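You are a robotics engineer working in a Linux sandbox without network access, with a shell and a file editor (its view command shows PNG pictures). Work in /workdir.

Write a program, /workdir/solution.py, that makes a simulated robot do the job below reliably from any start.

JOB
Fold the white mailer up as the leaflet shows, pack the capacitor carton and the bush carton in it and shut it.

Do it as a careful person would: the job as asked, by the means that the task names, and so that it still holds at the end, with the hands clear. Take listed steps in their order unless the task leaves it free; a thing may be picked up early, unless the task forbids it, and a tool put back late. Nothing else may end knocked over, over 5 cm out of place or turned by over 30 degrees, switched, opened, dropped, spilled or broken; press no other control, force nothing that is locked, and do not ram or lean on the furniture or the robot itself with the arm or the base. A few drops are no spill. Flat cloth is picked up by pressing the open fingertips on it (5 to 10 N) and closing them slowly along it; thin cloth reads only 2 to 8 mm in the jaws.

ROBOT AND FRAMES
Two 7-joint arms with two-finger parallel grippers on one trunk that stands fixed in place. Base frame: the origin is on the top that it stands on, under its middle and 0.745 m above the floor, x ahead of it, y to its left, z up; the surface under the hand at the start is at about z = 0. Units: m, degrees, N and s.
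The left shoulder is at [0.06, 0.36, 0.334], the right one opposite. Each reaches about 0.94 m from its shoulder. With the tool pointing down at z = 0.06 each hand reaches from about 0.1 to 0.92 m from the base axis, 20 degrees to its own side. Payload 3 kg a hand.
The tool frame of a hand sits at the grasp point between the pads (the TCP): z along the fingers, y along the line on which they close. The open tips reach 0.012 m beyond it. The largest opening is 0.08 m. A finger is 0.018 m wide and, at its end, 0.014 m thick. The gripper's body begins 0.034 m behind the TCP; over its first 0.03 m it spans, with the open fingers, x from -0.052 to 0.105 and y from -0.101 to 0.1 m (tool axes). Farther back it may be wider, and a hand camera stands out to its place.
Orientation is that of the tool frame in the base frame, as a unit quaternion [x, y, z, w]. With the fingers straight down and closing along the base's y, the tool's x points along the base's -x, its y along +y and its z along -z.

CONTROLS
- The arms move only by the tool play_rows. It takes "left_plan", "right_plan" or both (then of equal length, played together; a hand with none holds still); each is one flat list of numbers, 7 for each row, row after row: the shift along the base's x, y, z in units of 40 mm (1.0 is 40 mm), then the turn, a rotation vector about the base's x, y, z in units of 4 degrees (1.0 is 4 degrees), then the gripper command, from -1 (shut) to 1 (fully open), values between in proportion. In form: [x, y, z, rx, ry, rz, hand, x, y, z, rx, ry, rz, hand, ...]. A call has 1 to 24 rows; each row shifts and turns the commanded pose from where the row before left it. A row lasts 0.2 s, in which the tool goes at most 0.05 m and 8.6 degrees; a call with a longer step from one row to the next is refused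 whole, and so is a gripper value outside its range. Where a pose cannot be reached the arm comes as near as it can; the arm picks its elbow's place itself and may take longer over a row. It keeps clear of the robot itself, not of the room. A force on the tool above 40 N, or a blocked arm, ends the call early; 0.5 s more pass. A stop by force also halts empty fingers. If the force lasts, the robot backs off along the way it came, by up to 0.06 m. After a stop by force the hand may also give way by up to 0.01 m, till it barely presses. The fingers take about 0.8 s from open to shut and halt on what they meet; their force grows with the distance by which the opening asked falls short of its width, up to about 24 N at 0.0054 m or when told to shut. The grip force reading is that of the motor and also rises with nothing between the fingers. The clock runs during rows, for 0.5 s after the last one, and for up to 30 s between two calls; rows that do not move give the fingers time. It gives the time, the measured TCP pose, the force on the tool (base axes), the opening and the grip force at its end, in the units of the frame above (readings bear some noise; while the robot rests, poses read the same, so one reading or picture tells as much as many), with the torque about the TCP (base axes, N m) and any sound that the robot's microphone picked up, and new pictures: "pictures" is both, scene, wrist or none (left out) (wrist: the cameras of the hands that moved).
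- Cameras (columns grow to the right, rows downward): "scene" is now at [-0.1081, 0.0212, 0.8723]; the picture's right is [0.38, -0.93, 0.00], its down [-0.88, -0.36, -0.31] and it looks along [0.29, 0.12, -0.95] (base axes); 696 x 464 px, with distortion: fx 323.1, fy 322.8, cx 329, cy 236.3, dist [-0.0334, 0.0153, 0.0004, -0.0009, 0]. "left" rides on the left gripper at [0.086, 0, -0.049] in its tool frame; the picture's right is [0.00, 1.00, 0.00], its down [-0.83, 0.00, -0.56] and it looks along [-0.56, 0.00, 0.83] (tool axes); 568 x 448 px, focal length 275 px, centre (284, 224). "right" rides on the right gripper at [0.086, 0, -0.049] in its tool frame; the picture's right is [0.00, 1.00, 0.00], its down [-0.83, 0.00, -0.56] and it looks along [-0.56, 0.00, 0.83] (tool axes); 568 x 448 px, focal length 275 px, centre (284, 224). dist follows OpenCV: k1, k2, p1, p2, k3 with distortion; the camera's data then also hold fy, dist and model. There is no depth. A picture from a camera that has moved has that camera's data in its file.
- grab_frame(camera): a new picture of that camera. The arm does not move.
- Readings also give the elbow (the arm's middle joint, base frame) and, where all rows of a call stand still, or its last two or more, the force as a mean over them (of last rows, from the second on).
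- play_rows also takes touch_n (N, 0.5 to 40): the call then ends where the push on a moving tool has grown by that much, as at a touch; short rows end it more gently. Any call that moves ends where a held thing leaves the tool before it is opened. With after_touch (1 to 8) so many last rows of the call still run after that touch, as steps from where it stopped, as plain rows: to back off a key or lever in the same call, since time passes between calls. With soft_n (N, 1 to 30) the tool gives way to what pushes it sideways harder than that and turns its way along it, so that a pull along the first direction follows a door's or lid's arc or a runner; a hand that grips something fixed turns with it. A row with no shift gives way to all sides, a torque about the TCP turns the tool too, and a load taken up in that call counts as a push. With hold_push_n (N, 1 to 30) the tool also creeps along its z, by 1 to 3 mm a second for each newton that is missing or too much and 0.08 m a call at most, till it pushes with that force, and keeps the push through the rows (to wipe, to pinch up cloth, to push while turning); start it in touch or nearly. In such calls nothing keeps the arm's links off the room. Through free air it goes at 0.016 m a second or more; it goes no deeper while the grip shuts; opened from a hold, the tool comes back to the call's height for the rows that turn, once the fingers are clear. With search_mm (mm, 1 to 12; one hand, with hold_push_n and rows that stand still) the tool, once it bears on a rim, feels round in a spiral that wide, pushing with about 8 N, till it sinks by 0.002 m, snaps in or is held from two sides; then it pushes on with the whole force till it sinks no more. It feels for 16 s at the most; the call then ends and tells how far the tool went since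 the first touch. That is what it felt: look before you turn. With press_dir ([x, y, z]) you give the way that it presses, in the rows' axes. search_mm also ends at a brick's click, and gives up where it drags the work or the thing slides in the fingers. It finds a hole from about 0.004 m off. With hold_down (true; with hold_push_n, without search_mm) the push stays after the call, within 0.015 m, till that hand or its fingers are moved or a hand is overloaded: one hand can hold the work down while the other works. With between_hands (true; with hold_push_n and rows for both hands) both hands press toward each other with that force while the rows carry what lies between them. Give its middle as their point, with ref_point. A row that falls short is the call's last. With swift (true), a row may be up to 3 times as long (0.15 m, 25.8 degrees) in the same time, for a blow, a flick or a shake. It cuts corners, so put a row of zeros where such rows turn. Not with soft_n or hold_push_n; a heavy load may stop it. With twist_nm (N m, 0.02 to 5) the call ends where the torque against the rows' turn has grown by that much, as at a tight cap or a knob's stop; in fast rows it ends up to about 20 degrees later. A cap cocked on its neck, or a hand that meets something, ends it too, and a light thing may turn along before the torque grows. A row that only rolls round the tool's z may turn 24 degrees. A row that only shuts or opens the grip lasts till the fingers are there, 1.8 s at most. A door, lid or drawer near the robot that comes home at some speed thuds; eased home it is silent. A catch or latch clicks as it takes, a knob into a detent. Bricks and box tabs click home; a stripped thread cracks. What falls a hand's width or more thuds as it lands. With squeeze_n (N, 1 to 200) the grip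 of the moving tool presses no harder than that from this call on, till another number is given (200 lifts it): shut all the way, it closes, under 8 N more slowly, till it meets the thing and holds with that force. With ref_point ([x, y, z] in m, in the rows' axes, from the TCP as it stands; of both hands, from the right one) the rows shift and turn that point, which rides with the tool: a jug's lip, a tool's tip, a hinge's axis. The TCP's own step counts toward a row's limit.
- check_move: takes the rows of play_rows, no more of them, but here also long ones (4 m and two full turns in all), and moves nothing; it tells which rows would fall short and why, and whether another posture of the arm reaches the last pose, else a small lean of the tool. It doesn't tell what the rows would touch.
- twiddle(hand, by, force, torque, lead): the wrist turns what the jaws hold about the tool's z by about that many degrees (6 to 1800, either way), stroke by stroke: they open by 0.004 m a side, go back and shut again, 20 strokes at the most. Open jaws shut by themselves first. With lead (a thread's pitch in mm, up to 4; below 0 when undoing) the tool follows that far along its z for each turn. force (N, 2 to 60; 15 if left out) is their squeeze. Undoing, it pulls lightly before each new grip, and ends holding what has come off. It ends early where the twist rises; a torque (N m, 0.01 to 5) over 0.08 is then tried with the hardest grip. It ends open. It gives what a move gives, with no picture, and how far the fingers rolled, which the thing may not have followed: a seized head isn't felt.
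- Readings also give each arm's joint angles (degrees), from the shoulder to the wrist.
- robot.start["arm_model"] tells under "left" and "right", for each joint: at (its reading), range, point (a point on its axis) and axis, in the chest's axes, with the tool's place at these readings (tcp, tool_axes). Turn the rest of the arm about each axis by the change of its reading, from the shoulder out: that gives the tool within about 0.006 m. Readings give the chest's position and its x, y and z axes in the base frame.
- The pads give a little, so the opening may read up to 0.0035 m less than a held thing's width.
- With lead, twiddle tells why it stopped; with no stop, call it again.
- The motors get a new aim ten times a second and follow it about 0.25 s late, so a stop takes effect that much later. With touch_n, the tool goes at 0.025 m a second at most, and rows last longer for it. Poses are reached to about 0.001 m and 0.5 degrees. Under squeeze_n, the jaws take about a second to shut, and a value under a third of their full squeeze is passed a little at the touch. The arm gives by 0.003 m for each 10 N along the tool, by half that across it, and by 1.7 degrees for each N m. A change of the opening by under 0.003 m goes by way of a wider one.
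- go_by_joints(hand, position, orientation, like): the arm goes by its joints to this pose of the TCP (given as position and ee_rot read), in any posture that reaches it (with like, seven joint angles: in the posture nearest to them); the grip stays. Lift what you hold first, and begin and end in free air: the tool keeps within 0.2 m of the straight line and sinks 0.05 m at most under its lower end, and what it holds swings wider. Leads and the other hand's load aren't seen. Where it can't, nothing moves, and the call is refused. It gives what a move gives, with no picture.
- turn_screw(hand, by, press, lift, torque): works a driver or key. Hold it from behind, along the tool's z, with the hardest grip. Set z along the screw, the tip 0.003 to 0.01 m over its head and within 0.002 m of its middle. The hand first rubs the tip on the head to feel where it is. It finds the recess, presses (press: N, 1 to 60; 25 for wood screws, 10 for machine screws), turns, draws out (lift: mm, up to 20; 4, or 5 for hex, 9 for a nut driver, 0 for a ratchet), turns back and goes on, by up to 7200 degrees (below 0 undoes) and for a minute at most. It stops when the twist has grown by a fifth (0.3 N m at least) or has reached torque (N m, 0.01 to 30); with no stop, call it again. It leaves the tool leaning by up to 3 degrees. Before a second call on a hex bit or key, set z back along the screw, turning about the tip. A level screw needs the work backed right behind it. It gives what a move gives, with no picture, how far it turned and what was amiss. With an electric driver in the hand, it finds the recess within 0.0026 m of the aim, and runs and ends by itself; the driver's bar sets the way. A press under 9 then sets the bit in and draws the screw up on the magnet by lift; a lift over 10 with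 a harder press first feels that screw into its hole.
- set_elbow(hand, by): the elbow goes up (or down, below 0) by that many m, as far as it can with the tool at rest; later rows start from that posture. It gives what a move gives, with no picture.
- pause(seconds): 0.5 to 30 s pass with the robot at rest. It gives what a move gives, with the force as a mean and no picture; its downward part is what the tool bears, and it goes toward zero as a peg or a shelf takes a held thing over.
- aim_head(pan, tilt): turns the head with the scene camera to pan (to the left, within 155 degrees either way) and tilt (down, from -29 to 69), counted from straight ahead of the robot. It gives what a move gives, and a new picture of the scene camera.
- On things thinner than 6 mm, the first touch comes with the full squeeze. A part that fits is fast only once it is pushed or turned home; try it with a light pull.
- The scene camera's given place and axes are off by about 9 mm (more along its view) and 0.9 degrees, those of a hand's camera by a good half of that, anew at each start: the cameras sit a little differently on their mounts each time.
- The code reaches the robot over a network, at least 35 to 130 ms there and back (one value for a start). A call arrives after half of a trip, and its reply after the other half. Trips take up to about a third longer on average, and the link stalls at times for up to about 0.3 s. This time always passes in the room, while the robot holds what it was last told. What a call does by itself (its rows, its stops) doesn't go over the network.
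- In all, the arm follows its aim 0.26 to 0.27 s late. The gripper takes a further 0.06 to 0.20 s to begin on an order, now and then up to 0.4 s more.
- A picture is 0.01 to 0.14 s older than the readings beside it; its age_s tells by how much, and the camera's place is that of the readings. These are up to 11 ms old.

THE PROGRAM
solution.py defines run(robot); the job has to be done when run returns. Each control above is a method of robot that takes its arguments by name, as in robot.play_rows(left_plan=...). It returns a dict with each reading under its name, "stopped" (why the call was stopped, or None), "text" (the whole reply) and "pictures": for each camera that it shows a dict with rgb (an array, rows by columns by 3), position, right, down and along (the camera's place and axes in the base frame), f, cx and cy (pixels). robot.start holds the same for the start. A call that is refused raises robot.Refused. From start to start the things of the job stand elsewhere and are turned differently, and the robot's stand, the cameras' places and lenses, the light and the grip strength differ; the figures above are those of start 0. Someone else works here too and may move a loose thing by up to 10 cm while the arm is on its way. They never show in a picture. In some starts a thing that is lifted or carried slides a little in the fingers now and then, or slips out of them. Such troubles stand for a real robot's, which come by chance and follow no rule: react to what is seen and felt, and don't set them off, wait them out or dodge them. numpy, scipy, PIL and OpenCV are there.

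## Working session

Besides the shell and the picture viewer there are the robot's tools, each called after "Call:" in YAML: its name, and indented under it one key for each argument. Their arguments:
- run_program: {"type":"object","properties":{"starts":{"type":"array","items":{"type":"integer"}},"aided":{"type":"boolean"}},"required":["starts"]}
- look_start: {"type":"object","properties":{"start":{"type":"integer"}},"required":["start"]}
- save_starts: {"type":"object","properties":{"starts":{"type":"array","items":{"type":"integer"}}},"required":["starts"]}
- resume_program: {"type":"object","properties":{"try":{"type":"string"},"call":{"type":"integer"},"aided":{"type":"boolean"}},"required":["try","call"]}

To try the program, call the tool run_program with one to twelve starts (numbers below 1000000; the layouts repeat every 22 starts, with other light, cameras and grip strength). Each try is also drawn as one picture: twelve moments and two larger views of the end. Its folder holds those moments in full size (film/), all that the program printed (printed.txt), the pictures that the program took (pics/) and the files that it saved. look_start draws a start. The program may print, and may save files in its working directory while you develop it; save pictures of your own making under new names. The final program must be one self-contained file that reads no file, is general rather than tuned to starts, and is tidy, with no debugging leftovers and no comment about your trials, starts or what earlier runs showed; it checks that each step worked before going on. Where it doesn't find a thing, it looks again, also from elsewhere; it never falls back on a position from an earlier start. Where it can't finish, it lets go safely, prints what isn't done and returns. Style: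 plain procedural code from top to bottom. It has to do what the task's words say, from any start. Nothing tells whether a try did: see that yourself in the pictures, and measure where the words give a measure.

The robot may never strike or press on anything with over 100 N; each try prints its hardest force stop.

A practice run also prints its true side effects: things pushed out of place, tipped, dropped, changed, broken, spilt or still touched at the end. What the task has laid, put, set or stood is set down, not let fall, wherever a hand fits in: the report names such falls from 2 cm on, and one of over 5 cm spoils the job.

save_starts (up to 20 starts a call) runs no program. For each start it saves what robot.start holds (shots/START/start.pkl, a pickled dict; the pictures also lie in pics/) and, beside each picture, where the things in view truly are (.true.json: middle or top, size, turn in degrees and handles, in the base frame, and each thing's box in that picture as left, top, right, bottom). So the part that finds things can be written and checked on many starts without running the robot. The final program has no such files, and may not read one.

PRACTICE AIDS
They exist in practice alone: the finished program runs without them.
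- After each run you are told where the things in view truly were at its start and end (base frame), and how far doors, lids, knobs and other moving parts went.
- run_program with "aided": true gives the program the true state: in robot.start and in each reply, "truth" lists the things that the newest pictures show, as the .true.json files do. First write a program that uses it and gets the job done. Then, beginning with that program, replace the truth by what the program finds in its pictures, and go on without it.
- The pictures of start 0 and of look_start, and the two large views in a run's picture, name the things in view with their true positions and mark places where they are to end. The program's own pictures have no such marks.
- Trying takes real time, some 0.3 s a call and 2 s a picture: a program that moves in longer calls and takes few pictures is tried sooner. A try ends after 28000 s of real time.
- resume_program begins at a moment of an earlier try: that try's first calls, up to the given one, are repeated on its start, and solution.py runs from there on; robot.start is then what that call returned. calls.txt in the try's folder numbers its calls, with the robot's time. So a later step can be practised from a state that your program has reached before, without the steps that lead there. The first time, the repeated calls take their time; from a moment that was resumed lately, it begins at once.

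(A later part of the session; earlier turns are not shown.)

```bash
cd /workdir && cat src/a_motion.py src/b_model.py
```

```text
"""Fold the flat mailer, pack the two cartons in it and shut it.

Lengths are in mm and angles in degrees.
A hand's pose is [x, y, z, heading, lean_x, lean_y, gap]: the point between the fingertips'
ends, the side that the camera is on, the way that the wrist leans, and the jaws' opening.
The mailer's frame lies under the middle of its floor, with x toward the front wall.
A side is 1 for the mailer's left and -1 for its right; the hand of that side does the work
on it while the other hand holds the front wall.
"""
from functools import partial
from types import SimpleNamespace

import cv2
import numpy as np
from scipy.spatial.transform import Rotation

HAND = {1: 'left', -1: 'right'}
SIDE = {'left': 1, 'right': -1}
SHOULDER = {'left': np.array([60., 360.]), 'right': np.array([60., -360.])}
PARK = {'left': [235, 115, 330, 75, 0, 0, 80], 'right': [300, -580, 330, -135, 0, 0, 80]}
WATCH = {'left': [255, 45, 230, 75, 0, 0, 80], 'right': [335, -150, 220, -55, 0, 0, 80]}
ASIDE = [395, -310, 230, -120, 0, 0, 80]    # the right hand, between those two
ALOFT = [500, -440, 450, -135, 0, 0, 80]    # the right hand, with its arm well off the table
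TRIES = 3
TIP = 12.3      # from the TCP to the fingertips' ends
FINGER = 14     # thickness of a fingertip
CARTONS = {'capacitor carton': (62, 40, 18), 'bush carton': (55, 36, 17)}

# robot, its last reading, each hand's commanded pose, and what is known of the things
now = SimpleNamespace()


class Trouble(Exception):
    """A step did not go as planned."""


# ---------------------------------------------------------------- poses

def sind(angle):
    return np.sin(np.radians(angle))


def cosd(angle):
    return np.cos(np.radians(angle))


def wrap(angle, period=360):
    return (angle + period / 2) % period - period / 2


def bearing(vector):
    return np.degrees(np.arctan2(vector[1], vector[0]))


def rotation(vector):
    return Rotation.from_rotvec(vector, degrees=True).as_matrix()


def spin(angle):
    return rotation([0, 0, angle])


def tool_axes(pose):
    return rotation([-pose[5], pose[4], 0]) @ spin(pose[3]) @ np.diag([1., -1, -1])


def tcp(pose):
    """The TCP of a pose, in m."""
    return (np.asarray(pose[:3]) - tool_axes(pose)[:, 2] * TIP) / 1000


def pose_of(point, axes, near, gap):
    """The pose with these tool axes whose heading is the nearest to `near`."""
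    up = -axes[:, 2]
    level = np.hypot(up[0], up[1])
    lean = up[:2] / max(level, 1e-9) * bearing([up[2], level])
    heading = bearing(rotation([lean[1], -lean[0], 0]) @ axes[:, 0])
    return np.r_[point, near + wrap(heading - near), lean, gap]


def changed(pose, **parts):
    pose = np.array(pose, float)
    for name, value in parts.items():
        pose[['x', 'y', 'z', 'heading', 'lean_x', 'lean_y', 'gap'].index(name)] = value
    return pose


def raised(pose, by):
    return changed(pose, z=pose[2] + by)


def at(x, y, z, heading=0, lean_x=0, lean_y=0, gap=0, side=1, finger=0, by=(0, 0, 0)):
    """The pose that puts a point of the hand at a place in the mailer's frame.

    That point lies `by` (tool axes) from the middle between the fingertips, or from the pad of
    a finger (1 or -1 along the tool's y). With side -1 everything is mirrored.
    """
    turn = spin(now.box[2])
    pose = np.r_[turn @ [x, side * y, z] + [*now.box[:2], 0], side * heading + now.box[2],
                 turn[:2, :2] @ [lean_x, side * lean_y], gap]
    pose[:3] -= tool_axes(pose) @ [by[0], side * (by[1] + finger * gap / 2), by[2]]
    return pose


def in_box(pose):
    """A pose in the mailer's frame."""
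    turn = spin(-now.box[2])
    return np.r_[turn @ np.subtract(pose[:3], [*now.box[:2], 0]), pose[3] - now.box[2],
                 turn[:2, :2] @ pose[4:6], pose[6]]


def measured(hand, near=None):
    axes = Rotation.from_quat(now.reading[hand + '_ee_rot']).as_matrix()
    point = np.array(now.reading[hand + '_position']) * 1000 + axes[:, 2] * TIP
    return pose_of(point, axes, now.aim[hand][3] if near is None else near, opening(hand))


def opening(hand):
    return now.reading[hand + '_width'] * 1000


def force(hand):
    """The force on a hand, in the mailer's axes."""
    felt = now.reading.get(hand + '_mean force', now.reading[hand + '_ft_force'])
    return spin(-now.box[2]) @ felt


# ---------------------------------------------------------------- the arms' postures

def chain(hand, joints):
    """The TCP (m), the tool's axes, and a point and the axis of each joint."""
    model = now.arms[hand]
    points, axes = np.array(model['point']), np.array(model['axis'])
    turn, shift = np.eye(3), np.array(now.reading['chest position'], float)
    for i, step in enumerate(rotation(axes * np.subtract(joints, model['at'])[:, None])):
        point = points[i].copy()
        points[i], axes[i] = turn @ point + shift, turn @ axes[i]
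        turn = turn @ step
        shift = points[i] - turn @ point
    return turn @ model['tcp'] + shift, turn @ np.array(model['tool_axes']).T, points, axes


def jacobian(tip, points, axes):
    return np.vstack([np.cross(axes, tip - points).T, .3 * axes.T])


def pose_error(pose, tip, axes):
    turn = Rotation.from_matrix(tool_axes(pose) @ axes.T).as_rotvec()
    return np.degrees(np.r_[tcp(pose) - tip, .3 * turn])


def nearest_posture(hand, pose, joints, count=7):
    """The joint angles nearest to these that reach the pose; only the first `count` move."""
    joints = np.array(joints, float)
    for _ in range(30):
        tip, turn, points, axes = chain(hand, joints)
        error = pose_error(pose, tip, turn)
        if np.linalg.norm(error) < .01:
            break
        step = np.linalg.lstsq(jacobian(tip, points, axes)[:, :count], error, rcond=1e-3)[0]
        joints[:count] += step * min(1, 12 / np.abs(step).max())
    return joints


def posture(hand, pose, swing=0):
    """Joint angles for a pose with the elbow up and the forearm rolled by about `swing`."""
    side, unit = SIDE[hand], np.eye(7)
    base = -side * bearing(pose[:2] - SHOULDER[hand])
    joints = np.array([base, 10, 0, 140, swing, 30, side * pose[3] - 180 + base - swing])
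    signs = np.array([-side, 1, -side])
    for _ in range(40):
        tip, turn, points, axes = chain(hand, joints)
        axes[:3], points[:3] = np.eye(3), points[1]     # the shoulder as one ball joint
        weights = np.array([1, 2.5, 12 * (joints[3] > 172), 6 * (joints[5] < -29)])
        wishes = np.array([unit[4], axes[3, 1] * unit[0] - axes[3, 0] * unit[1], unit[3], unit[5]])
        misses = [swing - joints[4], -np.degrees(axes[3, 2]), 172 - joints[3], -29 - joints[5]]
        step = np.linalg.lstsq(
            np.vstack([3000 * jacobian(tip, points, axes), wishes * weights[:, None], .7 * unit]),
            np.r_[3000 * pose_error(pose, tip, turn), misses * weights, np.zeros(7)],
            rcond=None)[0]
        step *= min(1, 12 / np.abs(step).max())
        shoulder = (Rotation.from_rotvec(step[:3], degrees=True)
                    * Rotation.from_euler('ZYZ', joints[:3] * signs, degrees=True))
        a, b, c = shoulder.as_euler('ZYZ', degrees=True) * signs
        joints = np.r_[(a, b, c) if abs(c) < 90 else (wrap(a + 180), -b, wrap(c + 180)),
                       joints[3:] + step[3:]]
        if np.abs(step).max() < .1:
            break
    if abs(joints[1]) < 4:      # an upright upper arm turns at its first joint alone
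        joints = nearest_posture(hand, pose, joints + joints[2] * (unit[0] - unit[2]))
    return joints


def posture_with_roll(hand, pose, roll):
    """Joint angles for a pose with the last joint at `roll`, which sets the wrist's place."""
    joints = posture(hand, pose)
    for angle in np.linspace(joints[6], roll, 8)[1:]:
        joints = nearest_posture(hand, pose, np.r_[joints[:6], angle], 6)
    return joints


# ---------------------------------------------------------------- moving

def plan(start, poses):
    """The flat list of rows that leads from one pose through the others."""
    rows = []
    for pose in poses:
        turn = Rotation.from_matrix(tool_axes(pose) @ tool_axes(start).T).as_rotvec(degrees=True)
        rows += [*(tcp(pose) - tcp(start)) / .04, *turn / 4, np.clip(pose[6] / 40 - 1, -1, 1)]
        start = pose
    return [float(value) for value in rows]


def note(reply, hands):
    """Take over the readings after a move. Returns why it stopped or fell short, if it did."""
    now.reading = reply
    debug_reply(reply)  #D
    why = reply['stopped'] or ('out of reach' if 'out of reach' in reply['text'] else '')
    for hand in SIDE if reply['stopped'] else hands:
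        error = measured(hand) - now.aim[hand]
        if why:
            now.aim[hand][:6] += error[:6]
        elif np.linalg.norm(error[:3]) > 5 + np.linalg.norm(force(hand)) / 1.5:
            now.aim[hand][:3] += error[:3]
    return why


def play(paths, rest=0, holding=False, roughly=False, **options):
    """Move each hand through its poses, one row for each, and then rest for so many rows."""
    count = max(map(len, paths.values())) + rest
    paths = {hand: list(path) + [path[-1]] * (count - len(path)) for hand, path in paths.items()}
    size = int(np.ceil(count / np.ceil(count / 24)))
    first = 0
    while first < count:
        parts = {hand: path[first:first + size] for hand, path in paths.items()}
        try:
            reply = now.robot.play_rows(
                **{hand + '_plan': plan(now.aim[hand], part) for hand, part in parts.items()},
                **options)
        except now.robot.Refused as refusal:
            raise Trouble(f'a move was refused: {refusal}')
        for hand, part in parts.items():
            now.aim[hand] = np.array(part[-1], float)
        why = note(reply, paths)
        if roughly and why == 'out of reach':
            why = ''
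        if why and (holding or 'left the tool' not in why):
            raise Trouble(why)
        if why:     # card that only brushed the fingers has left them: go on from there
            distances = sum(np.linalg.norm((part - measured(hand))[:, :6], axis=1)
                            for hand, part in parts.items())
            first += int(distances.argmin())
        else:
            first += size


def go(hand, *way, step=30, turn=7, **options):
    """Move a hand along straight lines through these poses, `step` mm a row at the most."""
    start, path = now.aim[hand], []
    for pose in np.array(way, float):
        angle = np.linalg.norm((pose - start)[3:6])
        distance = np.linalg.norm(tcp(pose) - tcp(start)) * 1000
        count = int(max(1, np.ceil(distance / step - 1e-6), np.ceil(angle / turn)))
        path += list(np.linspace(start, pose, count + 1)[1:])
        start = pose
    play({hand: path}, **options)


def set_gap(hand, gap, **options):
    go(hand, changed(now.aim[hand], gap=gap), rest=3, **options)


def wait(seconds):
    now.reading = now.robot.pause(seconds=seconds)


def reachable(hand, *way):
    rows = plan(now.aim[hand], np.array(way, float))
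    text = now.robot.check_move(**{hand + '_plan': rows})['text']
    open('texts.txt', 'a').write(f'CHECK {np.round(way[-1])} {text}\n====\n')  #D
    return 'short by' not in text


def by_joints(hand, pose, joints):
    reply = now.robot.go_by_joints(
        hand=hand, position=tcp(pose).tolist(), like=joints.tolist(),
        orientation=Rotation.from_matrix(tool_axes(pose)).as_quat().tolist())
    now.aim[hand][:6] = pose[:6]
    why = note(reply, [hand])
    if why:
        raise Trouble(why)


def hop(hand, pose, joints, stride=30):
    """Go to a pose and a posture in hops so short that the hand keeps to the straight line."""
    if abs(pose[6] - now.aim[hand][6]) > 1:
        go(hand, changed(now.aim[hand], gap=pose[6]))
    start = np.array(now.reading[hand + '_joint angles'])
    count = int(np.abs(joints - start).max() / stride) + 2
    try:
        for via, like in zip(np.linspace(now.aim[hand], pose, count)[1:],
                             np.linspace(start, joints, count)[1:]):
            by_joints(hand, via, nearest_posture(hand, via, like))
    except now.robot.Refused:
        print('   hop refused', hand, np.round(via), np.round(like), str(__import__('sys').exc_info()[1])[:110])  #D
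        go(hand, pose)


def glide(hand, *way, swing=0):
    """Move through free air, arriving at each pose in a well-defined posture."""
    for pose in np.array(way, float):
        hop(hand, pose, posture(hand, pose, swing))


def settle(hand, swing=0):
    glide(hand, now.aim[hand], swing=swing)


def carry(goal, *hands, lift=0, holding=True):
    """Move the hands as one with the mailer, so that it comes to the goal (x, y, turn)."""
    held = {hand: in_box(now.aim[hand]) for hand in hands}
    change = goal - now.box
    count = int(max(np.hypot(*change[:2]) / 12, abs(change[2]) / 4, abs(lift) / 8)) + 1
    paths = {hand: [] for hand in hands}
    for i, now.box in enumerate(np.linspace(now.box, goal, count + 1)[1:], 1):
        for hand in hands:
            paths[hand].append(raised(at(*held[hand]), lift * i / count))
    play(paths, rest=1, holding=holding)


# ---------------------------------------------------------------- the mailer's shape

def make_panels():
    """Each panel of the flat blank: what it hangs on, its hinge, and its corners (x, y)."""
    def panel(parent, hinge, axis, corners, side=1):
        return SimpleNamespace(parent=parent, hinge=np.array([hinge[0], side * hinge[1], 1.5]),
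                               axis=np.array([side * axis[0], axis[1], 0]),
                               corners=np.array(corners, float) * [1, side])

    def both(half):
        return half + [(x, -y) for x, y in half[::-1]]

    def across(half):
        return half + [(-x, y) for x, y in half[::-1]]

    panels = {
        'floor': panel(None, (0, 0), (0, 0), both([(52.5, 88), (-52.5, 88)])),
        'front': panel('floor', (52.5, 0), (0, -1), both([(52.5, 85), (111, 85)])),
        'back': panel('floor', (-52.5, 0), (0, 1), both([(-52.5, 85), (-111.5, 85)])),
        'lid': panel('back', (-111.5, 0), (0, 1), both([(-111.5, 77), (-212.5, 77)])),
        'tuck': panel('lid', (-212.5, 0), (0, 1),
                      both([(-212.5, 72), (-241, 72), (-252, 69), (-260, 61), (-263, 50)])),
    }
    ear = [(55.5, 85), (55.5, 129), (59, 132.5), (93, 132.5), (107.5, 108), (109, 85)]
    wing = [(-113.5, 77), (-117.5, 90), (-129, 105), (-141, 115), (-156, 125.5), (-187, 125.5),
            (-204, 77)]
    for side in (1, -1):
        flap = partial(panel, axis=(1, 0), side=side)
        panels['front ear', side] = flap('front', (0, 85), corners=ear)
        panels['back ear', side] = flap('back', (0, 85), corners=[(-x, y) for x, y in ear])
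        panels['wing', side] = flap('lid', (0, 77), corners=wing)
        panels['outer', side] = flap('floor', (0, 88), corners=across([(53.6, 88), (53.6, 147.5)]))
        panels['top', side] = flap(('outer', side), (0, 147.5),
                                   corners=across([(50, 147.5), (50, 154)]))
        panels['inner', side] = flap(('top', side), (0, 154), corners=across(
            [(49.5, 154), (47, 209.5), (36.5, 209.5), (36.5, 212.5), (18.5, 212.5), (18.5, 209.5)]))
    return panels


PANELS = make_panels()
```

```bash
cd /workdir && head -c 29000 src/c_steps.py
```

```text
# ---------------------------------------------------------------- holding and letting go

def check(condition, complaint):
    if not condition:
        raise Trouble(complaint)


def clamp(hand):
    """Shut the jaws and make sure that they hold one layer of card."""
    set_gap(hand, 0, squeeze_n=200)
    check(1.2 < opening(hand) < 5.5, f'the {hand} hand did not get hold of the card')


def rise(hand):
    """Lift a hand clear of the mailer and take it to where it watches from."""
    pose = now.aim[hand]
    outward = spin(bearing(pose[:2] - SHOULDER[hand]))[:2, 0]
    lean = pose[4:6] + outward * max(0, 330 - (pose[:2] + 4 * pose[4:6] - SHOULDER[hand]) @ outward) / 4
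    go(hand, np.r_[pose[:2], max(pose[2], 75), pose[3], lean, pose[6]], step=15)
    glide(hand, changed((2 * now.aim[hand] + WATCH[hand]) / 3, z=210), WATCH[hand])


def front_grip(side, high, gap=0, above=0):
    """The pose in which the other hand holds the front wall while this side is worked on."""
    angle, y, height, lean = (84, -42, 45, 0) if high else (86, -66, 24, -5)
    height = above or height
    return at(52.5 + height * cosd(angle), y, 1.5 + height * sind(angle), -90, 90 - angle, lean,
              gap, side)


def hold(side, station, high=False):
    """Have the front wall in the hand opposite this side, and the mailer at the station."""
    hand, grip = HAND[-side], partial(front_grip, side, high)
    if now.holder != (side, high):
        let_go()
        look(hand)
        if np.linalg.norm(grip()[:2] - SHOULDER[hand]) < 310:
            hold(-side, [232, -40, 0], high=True)   # too near this arm: the other one fetches it
            let_go()
            look(hand)
        glide(hand, grip(50, 130) + np.r_[spin(now.box[2]) @ [25, 0, 0], 0, 0, 0, 0],
              grip(50, 68), swing=-10 if high else -30)
        go(hand, grip(36 if high else 48), step=5, touch_n=12)
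        clamp(hand)
        now.holder = side, high
    carry(station, hand)
    show(hand, 'held')  #D


def let_go():
    if now.holder:
        side, high = now.holder
        now.holder = None
        set_gap(HAND[-side], 36)
        go(HAND[-side], front_grip(side, high, 36, 72))
        glide(HAND[-side], at(70, -45, 150, -80, gap=36, side=side), WATCH[HAND[-side]])


def retreat():
    """Let go of everything and lift both hands clear, the working hand first."""
    hands = sorted(SIDE, key=lambda hand: -now.aim[hand][2])
    now.holder = None
    for hand in hands * 2:
        try:
            if hand == 'right' and now.carrying:
                now.carrying = False
                wait(1)
                if opening(hand) > 10:
                    go(hand, changed(now.aim[hand], z=9), step=5, touch_n=4)
            if now.aim[hand][2] < 215:
                set_gap(hand, min(80, opening(hand) + 20))
                rise(hand)
        except Trouble as trouble:
            print(f'While drawing back the {hand} hand: {trouble}')


# ---------------------------------------------------------------- getting ready

def park():
    """Take both hands to where they hide nothing and look down on the table beside the robot."""
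    glide('right', changed(now.aim['right'], z=330), PARK['right'])
    if now.aim['left'][1] < 50:
        glide('left', [370, -60, 300, 80, 0, 0, 80])
    glide('left', PARK['left'])


def slot_grip(side, facing, z, gap):
    """The pose with the edges of both fingertips in the two slots of one side."""
    pose = at(0, 81 * side, z, 90 * facing, 0, -35 * facing, gap, by=(-9, 0, 0))
    return changed(pose, heading=wrap(pose[3] - 80) + 80)


def way_to_work_place():
    """Places that take the flat blank to where it is folded, without sweeping farther ahead."""
    x, y, turn = now.box
    corners = np.vstack([panel.corners for panel in PANELS.values()])
    ahead = lambda angle: (corners @ spin(angle)[0, :2]).max()
    limit = max(385, x + ahead(turn))
    way = [np.array([min(np.clip(x, 192, 215), limit - ahead(angle)), -112, angle])
           for angle in np.linspace(turn, 0, int(abs(turn) / 15) + 2)]
    return list(np.linspace(now.box, way[0], int(abs(y + 112) / 50) + 2)[1:-1]) + way


def best_slot_grip(way):
    """The grip that takes the blank the farthest along its way, and how many places that is."""
    start, best = now.box, (0, None)
    for side, facing in ((1, 1), (-1, 1), (1, -1), (-1, -1)):
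        poses = [slot_grip(side, facing, 90, 41), slot_grip(side, facing, 0, 41)]
        held = in_box(poses[-1])
        for now.box in way:
            poses.append(at(*held))
        now.box = start
        for count in range(len(way), best[0], -1):
            part = poses[:count + 2]
            wrists = [pose[0] - 220 * tool_axes(pose)[0, 2] for pose in part]
            if max(wrists) < 425 and reachable('left', *part):
                best = count, (side, facing)
                break
    return best


def nudge_blank():
    """Turn the blank by pushing at the edge of its tuck flap, to bring its slots within reach."""
    way = np.sign(now.box[2])
    edge = partial(at, -228, -94 * way, lean_x=4)
    heading = wrap(now.box[2] - 130, 180) + 130
    glide('left', changed(edge(60), heading=heading))
    go('left', changed(edge(7), heading=heading))
    go('left', changed(edge(.8), heading=heading), step=1.5)
    carry(now.box - [0, 0, 40 * way], 'left', holding=False)


def slide_blank(grip, way):
    """Slide the flat blank along, held by the web between two slots, as far as the arm gets."""
    try:
        go('left', slot_grip(*grip, 90, 41))
        look('left', now.aim['left'], still=True)
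        go('left', slot_grip(*grip, 7, 41), step=20)
        go('left', slot_grip(*grip, -.5, 41), step=1.5, rest=1)
        set_gap('left', 0, squeeze_n=200)
        show('left', 'slot')  #D
        check(27 < opening('left') < 36, 'the fingertips missed the slots')
        go('left', raised(now.aim['left'], .8))
        for place in way:
            carry(place, 'left')
    except Trouble as trouble:
        check('out of reach' in str(trouble), trouble)
    set_gap('left', 41)


def place_blank():
    """Bring the flat blank to where it is folded."""
    before = np.zeros(3)
    for _ in range(6):
        look('left', np.r_[now.box[:2] + [80, 30], 130, 45, 0, 0, 80])
        now.box[2] = wrap(now.box[2] - 70) + 70
        way = way_to_work_place()
        if np.all(np.abs(way[-1] - now.box) < [6, 8, 3]):
            return
        stuck, before = np.abs(now.box - before).max() < 3, now.box.copy()
        count, grip = (0, None) if stuck else best_slot_grip(way)
        print('   slot', grip, count, len(way), now.box)  #D
        if grip:
            slide_blank(grip, way[:count])
        else:
            nudge_blank()
        go('left', raised(now.aim['left'], 8), step=3)
        go('left', changed(now.aim['left'], z=80))
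    raise Trouble('the blank does not come to its place')


# ---------------------------------------------------------------- front and back wall

CORNER = (-9, -FINGER, 0)   # the rear outer corner of the shut fingertips


def press_down(pose):
    """Pin the blank to the table with the right hand's fingertips."""
    go('right', changed(pose, z=9))
    go('right', changed(pose, z=-5.5), step=1.2, rest=2)
    show('right', 'press')  #D
    check(force('right')[2] > 8, 'the right hand does not bear on the blank')


def pin_floor():
    """Bring the right hand down on the back of the floor."""
    look('left')
    glide('left', PARK['left'])
    glide('right', [330, -90, 170, -180, 0, 0, 80])
    go('right', [250, -100, 100, -180, 0, 0, 80], at(-38, 22, 50, -180, 4, gap=80))
    press_down(at(-38, 22, 0, -180, 4, gap=80))
    glide('left', WATCH['left'], [310, -10, 190, 70, 0, 0, 80])
    look_from_front(still=True)


def look_from_front(expected=None, still=False):
    """Look with the left hand, its wrist turned away from the right one."""
    glide('left', at(135, 50, 110, 0, 0, 8, 80), swing=-24)
    look('left', now.aim['left'], expected, still)


def lift_by_edge(hand, on_edge):
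    """Press a fingertip against the cut edge of a flat panel and swing it up by friction."""
    go(hand, raised(on_edge(0, 4), 70), raised(on_edge(0, 4), 6))
    go(hand, raised(on_edge(0, 4), .2), step=1.2, rest=1)
    go(hand, raised(on_edge(0, -6), .2), step=1.2, rest=1)
    show(hand, 'push')  #D
    go(hand, *[raised(on_edge(angle, -6), -.3) for angle in range(5, 71, 5)])
    show(hand, 'lifted')  #D
    go(hand, on_edge(70, 15), step=5)


def raise_front():
    """Lift the front wall by its edge, then bend it far over so that it stays up."""
    def on_edge(angle, off):
        radius = 58.5 + off
        return at(52.5 + radius * cosd(angle), 50, radius * sind(angle), 0, angle / 9, 13, by=CORNER)

    def on_face(angle, off):
        return at(52.5 + 48 * cosd(angle) + off * sind(angle), 80,
                  1.5 + 48 * sind(angle) - off * cosd(angle),
                  np.interp(angle, [45, 130], [55, 20]),
                  np.interp(angle, [45, 75, 130], [22, 32, 41]), 6, by=CORNER)

    if now.fold['front'] < 15:
        place_blank()
    pin_floor()
    if now.fold['front'] < 25:
        lift_by_edge('left', on_edge)
    outside = partial(at, 111, 80, heading=55, lean_x=17, lean_y=6, by=CORNER)
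    glide('left', outside(60), swing=25)
    go('left', outside(24))
    go('left', on_face(45, 9.5), on_face(60, 7.5), on_face(75, 6.5), on_face(90, 5.5), step=7)
    go('left', on_face(105, 2.5), on_face(120, 2.5), on_face(130, 2.5), step=7)
    show('left', 'over')  #D
    wait(25)
    go('left', on_face(105, 2.5), on_face(80, 6.5), outside(70), step=10)
    look_from_front({'front': 73})
    check(now.fold['front'] > 60, 'the front wall does not stay up')


def crease_back():
    """Pin the back wall and tip the floor up, so that the lid then stands off the table."""
    def on_wall(angle, radius, above=0):
        return at(-52.5 + radius * cosd(angle), 60, .7 + radius * sind(angle) + above, 0,
                  np.interp(angle, [10, 47], [0, 24]), 7, by=CORNER)

    if now.aim['right'][2] > 0:
        pin_floor()
    go('right', raised(now.aim['right'], 14), step=4)
    press_down(at(-66, 20, 0, -180, 4, gap=80))
    look_from_front(still=True)
    go('left', on_wall(0, 138, 30), on_wall(0, 138, 4))
    go('left', on_wall(0, 110), step=4)
    go('left', on_wall(0, 102), step=1.2, rest=1)
    show('left', 'push')  #D
    go('left', *[on_wall(angle, np.interp(angle, [20, 47], [102, 105]))
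                 for angle in np.linspace(2.5, 47, 19)], rest=1)
    show('left', 'tipped')  #D
    go('left', on_wall(35, 106), on_wall(22, 106), on_wall(18, 116), step=10)
    go('left', changed(now.aim['left'], z=80), at(95, 110, 130, 35))
    glide('left', WATCH['left'])
    # The right hand slides forward over the floor, which lays it flat, and pushes the mailer on.
    go('right', changed(now.aim['right'], z=5.5), step=3)
    go('right', at(30, 0, 5.5, -180, gap=80), step=10)
    go('right', at(42.5, 0, 5.5, -180, gap=80), step=3)
    carry([294, -106, 0], 'right', holding=False)
    go('right', at(20, 0, 5.5, -180, gap=80), at(10, -126, 14, -160, gap=80))
    settle('right', -60)
    look('left', expected={'back': 15})
    check(now.fold['back'] > 8, 'the lid still lies flat')


def wing_grip(angle, gap=0):
    """The pose that holds the lid by its left wing, with the back wall at this angle."""
    pose = at(-52.5, 114, 138.5, 90, 0, 20, gap, finger=-1, by=(0, 0, -22))
    hinge, turn = at(-52.5, 0, 1.5)[:3], rotation(spin(now.box[2]) @ [0, angle - 90, 0])
    return pose_of(hinge + turn @ (pose[:3] - hinge), turn @ tool_axes(pose), pose[3], gap)


def raise_back():
    """Swing the lid up by its wing, grip it, and bend the back wall far over with it."""
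    def on_wing(angle, heading, lean_x, lean_y, y=125.5, depth=14, off=0):
        radius = 133 + (125.5 - y) * .35
        return at(-52.5 - radius * cosd(angle), y, 1.5 + radius * sind(angle), heading, lean_x,
                  lean_y, 80, finger=-1, by=(0, off, -depth))

    if now.aim['right'][2] > 20:
        look('left')
        if now.fold['back'] > 60:
            return
        glide('right', at(28, -124, 90, -160, gap=80), at(10, -126, 14, -160, gap=80), swing=-60)
    press_down(at(28, -124, 0, -160, -3.8, -1.4, 80))
    look('left', still=True)
    glide('left', at(-104, 106, 150, 15, gap=80))
    go('left', on_wing(14, 12, -4, 18.5, depth=-30, off=15),
       on_wing(14, 12, -4, 18.5, depth=18, off=10))
    go('left', on_wing(14, 16, -4, 18.5, depth=18, off=1), on_wing(23, 20, -4, 19, depth=15),
       on_wing(32, 25, -4.5, 19, depth=12), on_wing(34, 45, -5, 19), on_wing(36, 68, -5, 19),
       on_wing(40, 68, -6, 19, 105), step=10)
    go('left', *[on_wing(*row) for row in np.vstack([
        np.linspace([40, 68, -6, 20, 105, 14], [75, 85, -6, 20, 108, 18], 8),
        np.linspace([79, 86, -4, 20, 109, 19], [92, 90, 2, 20, 114, 22], 4)])], step=14, rest=1)
    go('left', *[wing_grip(92, gap) for gap in range(70, -1, -10)])
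    show('left', 'wing')  #D
    clamp('left')

    go('right', changed(now.aim['right'], z=12), step=5)
    go('right', at(26, -126, 28, -160, 5, 0, 80), at(24, -135, 70, -160, 16, 0, 80),
       at(70, -165, 100, -150, 16, 0, 80))
    glide('right', ASIDE)

    # Lifted, the floor hangs from the back wall; set down on its front edge, it folds the crease.
    carry([228, -200, -9], 'left', lift=4)
    for angle, lift in ((94, 4), (94, 70), (105, 55), (115, 35), (125, 15)):
        glide('left', raised(wing_grip(angle), lift), swing=angle - 70)
    go('left', wing_grip(135), step=12, holding=True)
    show('left', 'over')  #D
    wait(25)
    go('left', wing_grip(120), wing_grip(105), raised(wing_grip(96), 4), step=15, holding=True)
    for now.box in np.linspace(now.box, SIDE_STATION[1], 4)[1:]:
        glide('left', raised(wing_grip(96), 4), swing=25)
    go('left', wing_grip(94), step=3, holding=True)
    set_gap('left', 80)
    go('left', at(-45, 142, 120, 90, gap=80), at(10, 135, 150, 75, gap=80))
    look('left', expected={'back': 75})
    check(now.fold['back'] > 60, 'the back wall does not stay up')


# ---------------------------------------------------------------- ears and side walls

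SIDE_STATION = {1: [236, -96, 12], -1: [198, 32, 16]}


def fold_ears(side):
    """Bend both ears of a side far in, so that they stay nearly square."""
    hand = HAND[side]
    pad = partial(at, side=side, finger=-1)
    back = partial(at, side=side, finger=1, by=(0, FINGER, 0))
    hold(side, SIDE_STATION[side])
    go(HAND[-side], changed(now.aim[HAND[-side]], z=front_grip(side, False)[2] - 1.5))
    look(hand)

    glide(hand, back(74, 117, 80, -7, -4, 0, 16), back(74, 117, 30, -7, -4, 0, 16))
    go(hand, back(51, 119, 27, -5, -2, 0, 40),
       *[back(x, y, 27, gap=80) for x, y in ((28, 105), (18, 81), (22, 61), (33, 56))],
       step=8, rest=1)
    show(hand, 'front ear')  #D
    go(hand, *[back(18, y, z, gap=80) for y, z in ((65, 27), (93, 27), (118, 50), (123, 80))])

    # The outer finger reaches under the wing and fetches the back ear forward ...
    glide(hand, pad(-50, 150, 75, 60, 10, 10, 80), pad(-82, 146, 27, 60, 12, 20, 80),
          pad(-82, 120, 27, 60, 12, 20, 80), swing=28)
    go(hand, pad(-66, 121, 27, 60, 12, 20, 80), pad(-45, 121, 27, 45, 14, 14, 80),
       pad(-27, 108, 27, 25, 14, 12, 60), pad(-21, 88, 27, 5, 12, 12, 36), step=10, rest=1)
    show(hand, 'back ear 1')  #D
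    go(hand, pad(-17, 100, 27, 5, 12, 10, 36), pad(-14, 116, 32, 5, 12, 8, 36),
       pad(-14, 125, 64, 5, 12, 4, 36), pad(-22, 152, 64, 8, 16, 0, 6), step=15)
    # ... and the back of the inner finger pushes it on toward the back wall.
    glide(hand, back(-26, 134, 28, 8, 16, 0, 6), swing=10)
    go(hand, back(-24, 116, 28, 8, 16, 0, 12), back(-14, 100, 28, 8, 16, 0, 40),
       back(-12, 84, 28, 8, 16, 0, 70), back(-14, 66, 28, 8, 20, 0, 80),
       back(-22, 55, 28, 8, 20, 0, 80), back(-32, 49, 28, 8, 22, 0, 80), step=8, rest=1)
    show(hand, 'back ear 2')  #D
    go(hand, back(-22, 60, 28, 8, 20, 0, 80), back(-16, 76, 28, 8, 16, 0, 70),
       back(-14, 100, 28, 8, 14, 0, 50), back(-5, 120, 70, 8, 8, 0, 30), step=15)
    glide(hand, at(15, 120, 150, 20, gap=30, side=side))
    ears = [('front ear', side), ('back ear', side)]
    look(hand, expected=dict.fromkeys(ears, 80))
    check(min(now.fold[ear] for ear in ears) > 65, 'an ear does not stay in')


def raise_side(side):
    """Curl the inner wall up by its edge, grip it, and pull the outer wall up with it."""
    def on_edge(angle, off):
        radius = 65.5 + off
        return at(31, 147.5 + radius * cosd(angle), radius * sind(angle), 90, 11, angle / 12,
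                  side=side, by=(-9, FINGER, 0))

    def behind(y, z, gap=80):
        return at(27, y, z, 0, 1, 2, gap, side, finger=-1)

    def gripped(angle, lean, gap=0):
        return at(27, 91 - angle / 30 + 59.5 * cosd(angle) + 48 * sind(lean),
                  1.5 + 59.5 * sind(angle) + 47 * cosd(lean), 0, 0, lean, gap, side)

    hand = HAND[side]
    hold(side, SIDE_STATION[side])
    look(hand)
    if now.fold['top', side] + now.fold['inner', side] < 22:
        glide(hand, on_edge(70, 60), raised(on_edge(0, 4), 70), swing=-30)
        lift_by_edge(hand, on_edge)
    glide(hand, behind(205, 85), behind(219, 55), swing=-30)
    go(hand, behind(219, 16), step=10)
    go(hand, behind(204, 20), behind(188, 30, 66), behind(172, 42, 50), behind(161, 50, 38),
       *[behind(155, 51, gap) for gap in (30, 20, 10, 0)], step=6)
    show(hand, 'curl')  #D
    clamp(hand)
    go(hand, *[gripped(angle, max(6 - .6 * angle, -14)) for angle in range(6, 61, 6)],
       gripped(70, -12), gripped(86, -8), rest=10, holding=True)
    show(hand, 'pulled')  #D
    go(hand, gripped(70, -6), gripped(60, 0), gripped(48, 4))
    set_gap(hand, 30)
    go(hand, changed(now.aim[hand], z=130))
    look(hand, expected={('outer', side): 40, ('top', side): 32, ('inner', side): 8})
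    check(now.fold['outer', side] > 25, 'the side wall does not stay up')


def roll_side(side):
    """Roll the inner wall over the ears and pinch it home till its tabs catch in the slots."""
    def push(y, z, gap=36, x=-2, lean=0):
        return at(x, y, z, 3.5 * lean, 0, lean, gap, side, finger=1, by=(0, FINGER, 0))

    hand, holder = HAND[side], HAND[-side]
    hold(side, SIDE_STATION[side])
    look(hand)
    glide(hand, push(175, 130, 4, 30, -6), push(175, 78, 4, 30, -6))
    go(hand, push(150, 80, 8, 23, -5), push(120, 92, 20, 12, -3), push(95, 100, 30, 3, -2),
       push(75, 100, lean=-2), push(62, 94, 44, lean=-2), step=10)
    show(hand, 'rolled')  #D
    propped = now.fold['back'] < 80 and ('inner', -side) not in now.latched
    if propped:     # the foot of the robot's post stands the back wall upright, ear and all
        go(holder, changed(now.aim[holder], lean_y=0))
        carry([175, -25, 0], holder, hand)
        carry([108, -18, 0], holder, hand)
        show(hand, 'propped')  #D
    go(hand, push(50, 76, 52, lean=-1), push(45, 60, 54), push(44, 50, 54), step=5, touch_n=20)
    go(hand, push(42, 44, 38), push(41, 26), step=6, rest=1)
    show(hand, 'astride')  #D
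    go(hand, *[push(77 - gap, 22, gap) for gap in (31, 26, 21, 16)], rest=2)
    go(hand, push(61, 16, 16), step=2, rest=1)
    show(hand, 'near')  #D
    go(hand, push(66, 16, 11), rest=3)
    go(hand, push(71, 16, 0), rest=3, squeeze_n=200)
    show(hand, 'pinched')  #D
    thickness = opening(hand)
    go(hand, push(53, 20), rest=3)
    go(hand, push(53, 55), push(53, 80, lean=-2))
    if propped:
        carry([175, -25, 0], holder, hand)
        carry([230, -45, 0], holder, hand)
    glide(hand, at(15, 105, 150, 20, gap=36, side=side))
    look(hand, expected={('outer', side): 90, ('top', side): 78, ('inner', side): 101,
                         ('front ear', side): 89, ('back ear', side): 89, 'back': 83})
    check(5 < thickness < 13 and now.fold['inner', side] > 85, 'the tabs did not catch')
    now.latched.add(('inner', side))


# ---------------------------------------------------------------- cartons

PACK_STATION = [240, -55, -50]
SPOTS = {1: [(187, 187), (112, 195), (170, 250), (235, 175)],
         -1: [(290, -610), (220, -670), (345, -555)]}


def carton_grip(place, heading, lean, gap, above=0):
    """The pose that holds a carton lying at this place, or stands back from it by so much."""
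    way = np.array([cosd(heading), sind(heading)])
    return np.r_[place[:2] + above * sind(lean) * way, 8 + above, heading, lean * way, gap]


def approach(place, gap=80):
    """Take the right hand to where it looks at this place and can work its way down from."""
    if place[1] > 0:
        if now.aim['left'][0] < 400:
            glide('left', [430, 260, 330, 90, 0, 0, 80])
        if now.aim['right'][1] < 100:
            glide('right', [350, 110, 230, -50, 0, 0, gap])
        glide('right', [max(place[0] + 25, 200), place[1] - 35, 150, -50, 0, 0, gap])
    else:
        way = place[:2] - SHOULDER['right']
        spot = SHOULDER['right'] + way * max(1, 325 / np.linalg.norm(way))
        if now.aim['right'][1] > -330 > spot[1]:
            glide('right', ASIDE)
        glide('right', [*spot, 150, bearing(way) - 90, 0, 0, gap])


def carton_grips(name):
    """Ways to take a carton, as (heading, lean, width), with the plainest first."""
    carton, grips = now.cartons[name], []
    others = [other for key, other in now.cartons.items() if key != name]
    for quarter in range(4):
        heading = now.aim['right'][3] + wrap(carton.place[2] + 90 * quarter - now.aim['right'][3])
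        width = carton.size[1 - quarter % 2]
        fingers = [carton.place[:2] + way * (width / 2 + 18) * spin(heading)[:2, 1]
                   for way in (1, -1)]
        blocked = any(np.all(np.abs((finger - other.place[:2]) @ spin(other.place[2])[:2, :2])
                             < np.array(other.size[:2]) / 2 + 12)
                      for finger in fingers for other in others)
        cost = 100 * blocked + 8 * (quarter % 2) + abs(heading - now.aim['right'][3]) / 30
        grips += [(cost + abs(lean) + 3 * abs(skew), heading + skew, lean, width)
                  for lean in (0, 12, -15, 22, 30, -30) for skew in (0, -9, 9)]
    return [grip[1:] for grip in sorted(grips)]


def choose_grip(name):
    """Look at a carton from close by and find a grip on it that the right arm can reach."""
    find_carton(name)
    for heading, lean, width in carton_grips(name):
        grip = partial(carton_grip, now.cartons[name].place, heading, lean, min(80, width + 24))
        if reachable('right', grip(60), grip(0)):
            return heading, lean, width
    raise Trouble(f'the {name} is out of reach')


def pick_up(name, heading, lean, width):
    gap = min(80, width + 24)
    before = now.cartons[name].place
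    go('right', carton_grip(before, heading, lean, gap, 60))
    check(spot_carton(name, 'right'), f'the {name} is no longer there')
    place = now.cartons[name].place
    check(np.linalg.norm((place - before)[:2]) < 20, f'the {name} has been moved')
    heading += wrap(place[2] - before[2], 90)
    go('right', carton_grip(place, heading, lean, gap, now.cartons[name].size[2] + 2))
    go('right', carton_grip(place, heading, lean, gap), step=5, touch_n=8)
    set_gap('right', 0, squeeze_n=14)
    show('right', f'gripped {heading:.0f} {lean}')  #D
    check(abs(opening('right') - width) < 5, f'the {name} is not in the jaws')
    now.carrying = True
    go('right', carton_grip(place, heading, lean, 0, 24), holding=True, roughly=True)


def set_aside(name, width):
    """Set the held carton down on a free spot where it is out of the way and easy to take."""
    pose = now.aim['right']
    others = [other.place[:2] for key, other in now.cartons.items() if key != name]
    room = lambda spot: min([72] + [np.linalg.norm(other - spot) for other in others])
    spot = np.array(max(SPOTS[1 if pose[1] > 0 else -1], key=room))
    lean = pose[4] * cosd(pose[3]) + pose[5] * sind(pose[3])
    easy = bearing(spot - SHOULDER['right']) - 120 + 90 * (width > now.cartons[name].size[1])
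    heading = pose[3] + np.clip(wrap(easy - pose[3], 180), -45, 45)
    grip = partial(carton_grip, spot, heading, lean)
    away = np.r_[pose[:2] + 2 * pose[4:6], pose[2:]]
    go('right', away, raised(grip(0), 24), step=15, holding=True, roughly=True)
    go('right', raised(grip(0), 24), raised(grip(0), 6), step=15, holding=True)
    go('right', raised(grip(0), 1), step=2)
    now.carrying = False
    set_gap('right', min(80, width + 16))
    go('right', grip(min(80, width + 16), 70), roughly=True)
    now.cartons[name].place[:2] = spot


def ready_carton(name):
    """Have a carton lie clear of the mailer where an upright hand can take it by its width."""
    for _ in range(4):
        heading, lean, width = choose_grip(name)
        carton = now.cartons[name]
        in_the_way = not now.latched and -420 < carton.place[1] < 172
        if lean == 0 and width == carton.size[1] and not in_the_way:
            return heading, lean, width
        pick_up(name, heading, lean, width)
        set_aside(name, width)
    raise Trouble(f'the {name} cannot be laid ready')


def clear_table():
    """Move the cartons that lie in the way, or that the standing lid would put out of reach."""
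    names = [name for name in CARTONS if now.cartons[name].place[1] > -420]
    for name in sorted(names, key=lambda name: -now.cartons[name].place[0]):
        ready_carton(name)
    if names:
        glide('right', [330, 60, 230, -50, 0, 0, 80], raised(WATCH['right'], 80))
    glide('right', ALOFT)
    glide('left', PARK['left'])


def packed(name):
    """Whether a carton was last seen lying inside the mailer."""
    carton = now.cartons[name]
    x, y = spin(-now.box[2])[:2, :2] @ (carton.place[:2] - now.box[:2])
    return abs(x) < 40 and abs(y) < 66 and carton.size[2] < 50


def pack(name):
    """Set a carton down on the mailer's floor, beside the other one."""
    def lower(x, y, z, gap=0):
        pose = at(x, y, z, gap=gap)
        hop('right', pose, posture_with_roll('right', pose, -55))
        check(gap or opening('right') > 10, f'the {name} has slipped out of the fingers')

    if now.holder or np.any(np.abs(now.box - PACK_STATION) > [20, 20, 12]):
        glide('right', ASIDE)
        if now.holder:
            carry([215, -45, 5], 'left')
        hold(-1, PACK_STATION, high=True)
        let_go()
    if now.aim['left'][2] < 300:
        glide('left', PARK['left'])
    look('right')
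    if spot_carton(name, 'right') and packed(name):
        return
    pick_up(name, *ready_carton(name))
    if now.aim['right'][1] > 0:
        go('right', changed(now.aim['right'], z=90), holding=True)
        glide('right', at(-120, 195, 120), at(-10, 190, 120), at(25, 110, 115))
    else:
        go('right', changed(now.aim['right'], z=70), holding=True)
        glide('right', [375, -450, 90, -110, 0, 0, 0], [350, -220, 100, -60, 0, 0, 0])
    beside = [in_box(np.r_[now.cartons[other].place, 0, 0, 0, 0])[1]
              for other in CARTONS if other != name and packed(other)]
    y = -27 * np.sign(beside[0]) if beside else -27
    for x, z in ((20, 100), (6, 75), (6, 45), (6, 18)):
        lower(x, y, z)
    show('right', 'in')  #D
    gap, now.carrying = opening('right') + 10, False
    set_gap('right', gap, squeeze_n=200)
    for x, z in ((6, 45), (6, 75), (30, 110)):
        lower(x, y, z, gap)
    now.cartons[name].place = np.r_[at(6, y, 0)[:2], now.box[2]]
    set_gap('right', 80)
    check(spot_carton(name, 'right') and packed(name), f'the {name} does not lie in the mailer')


# ---------------------------------------------------------------- the lid

def fold_wing(side):
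    """Bend a wing of the lid flat against the lid, so that it stays turned in."""
    hand = HAND[side]
    outer, inner = partial(at, side=side, finger=-1), partial(at, side=side, finger=1)
    if not now.holder:
        glide('right', ASIDE)
    hold(side, [225 - 3 * side, -32 - 50 * side, 0], high=True)
    look(hand)
    glide(hand, at(0, 150, 190, 70, 10, 0, 80, side), outer(-84, 118, 160, 85, 14, 0, 80),
          outer(-88, 118, 118, 85, 14, 0, 80))
    go(hand, outer(-52, 116, 118, 88, 16, 3, 80), outer(-36, 108, 118, 82, 20, 5, 80),
       outer(-26, 96, 118, 72, 22, 8, 60), outer(-22, 85, 118, 62, 22, 10, 50), step=10, rest=1)
    show(hand, 'wing 90')  #D
    go(hand, outer(-22, 108, 118, 55, 26, 8, 50), outer(0, 126, 130, 30, 28, 6, 50),
       outer(0, 138, 130, 5, 28, 1, 0), rest=3)
    go(hand, inner(-46, 140, 112, 0, 32, 2, 0))
    go(hand, inner(-44, 118, 112, 0, 33, 8, 0), inner(-30, 90, 112, -5, 33, 10, 30),
       inner(-32, 70, 112, -5, 33, 13, 60), inner(-42, 54, 112, -5, 33, 15, 80),
       inner(-52, 48, 112, -5, 33, 15, 80), step=8, rest=1)
    show(hand, 'wing 170')  #D
    wait(3)
    go(hand, inner(-38, 56, 112, -5, 33, 15, 80), inner(-24, 80, 112, -5, 30, 9, 80),
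       inner(-14, 100, 112, 0, 23, 4, 80), a
```

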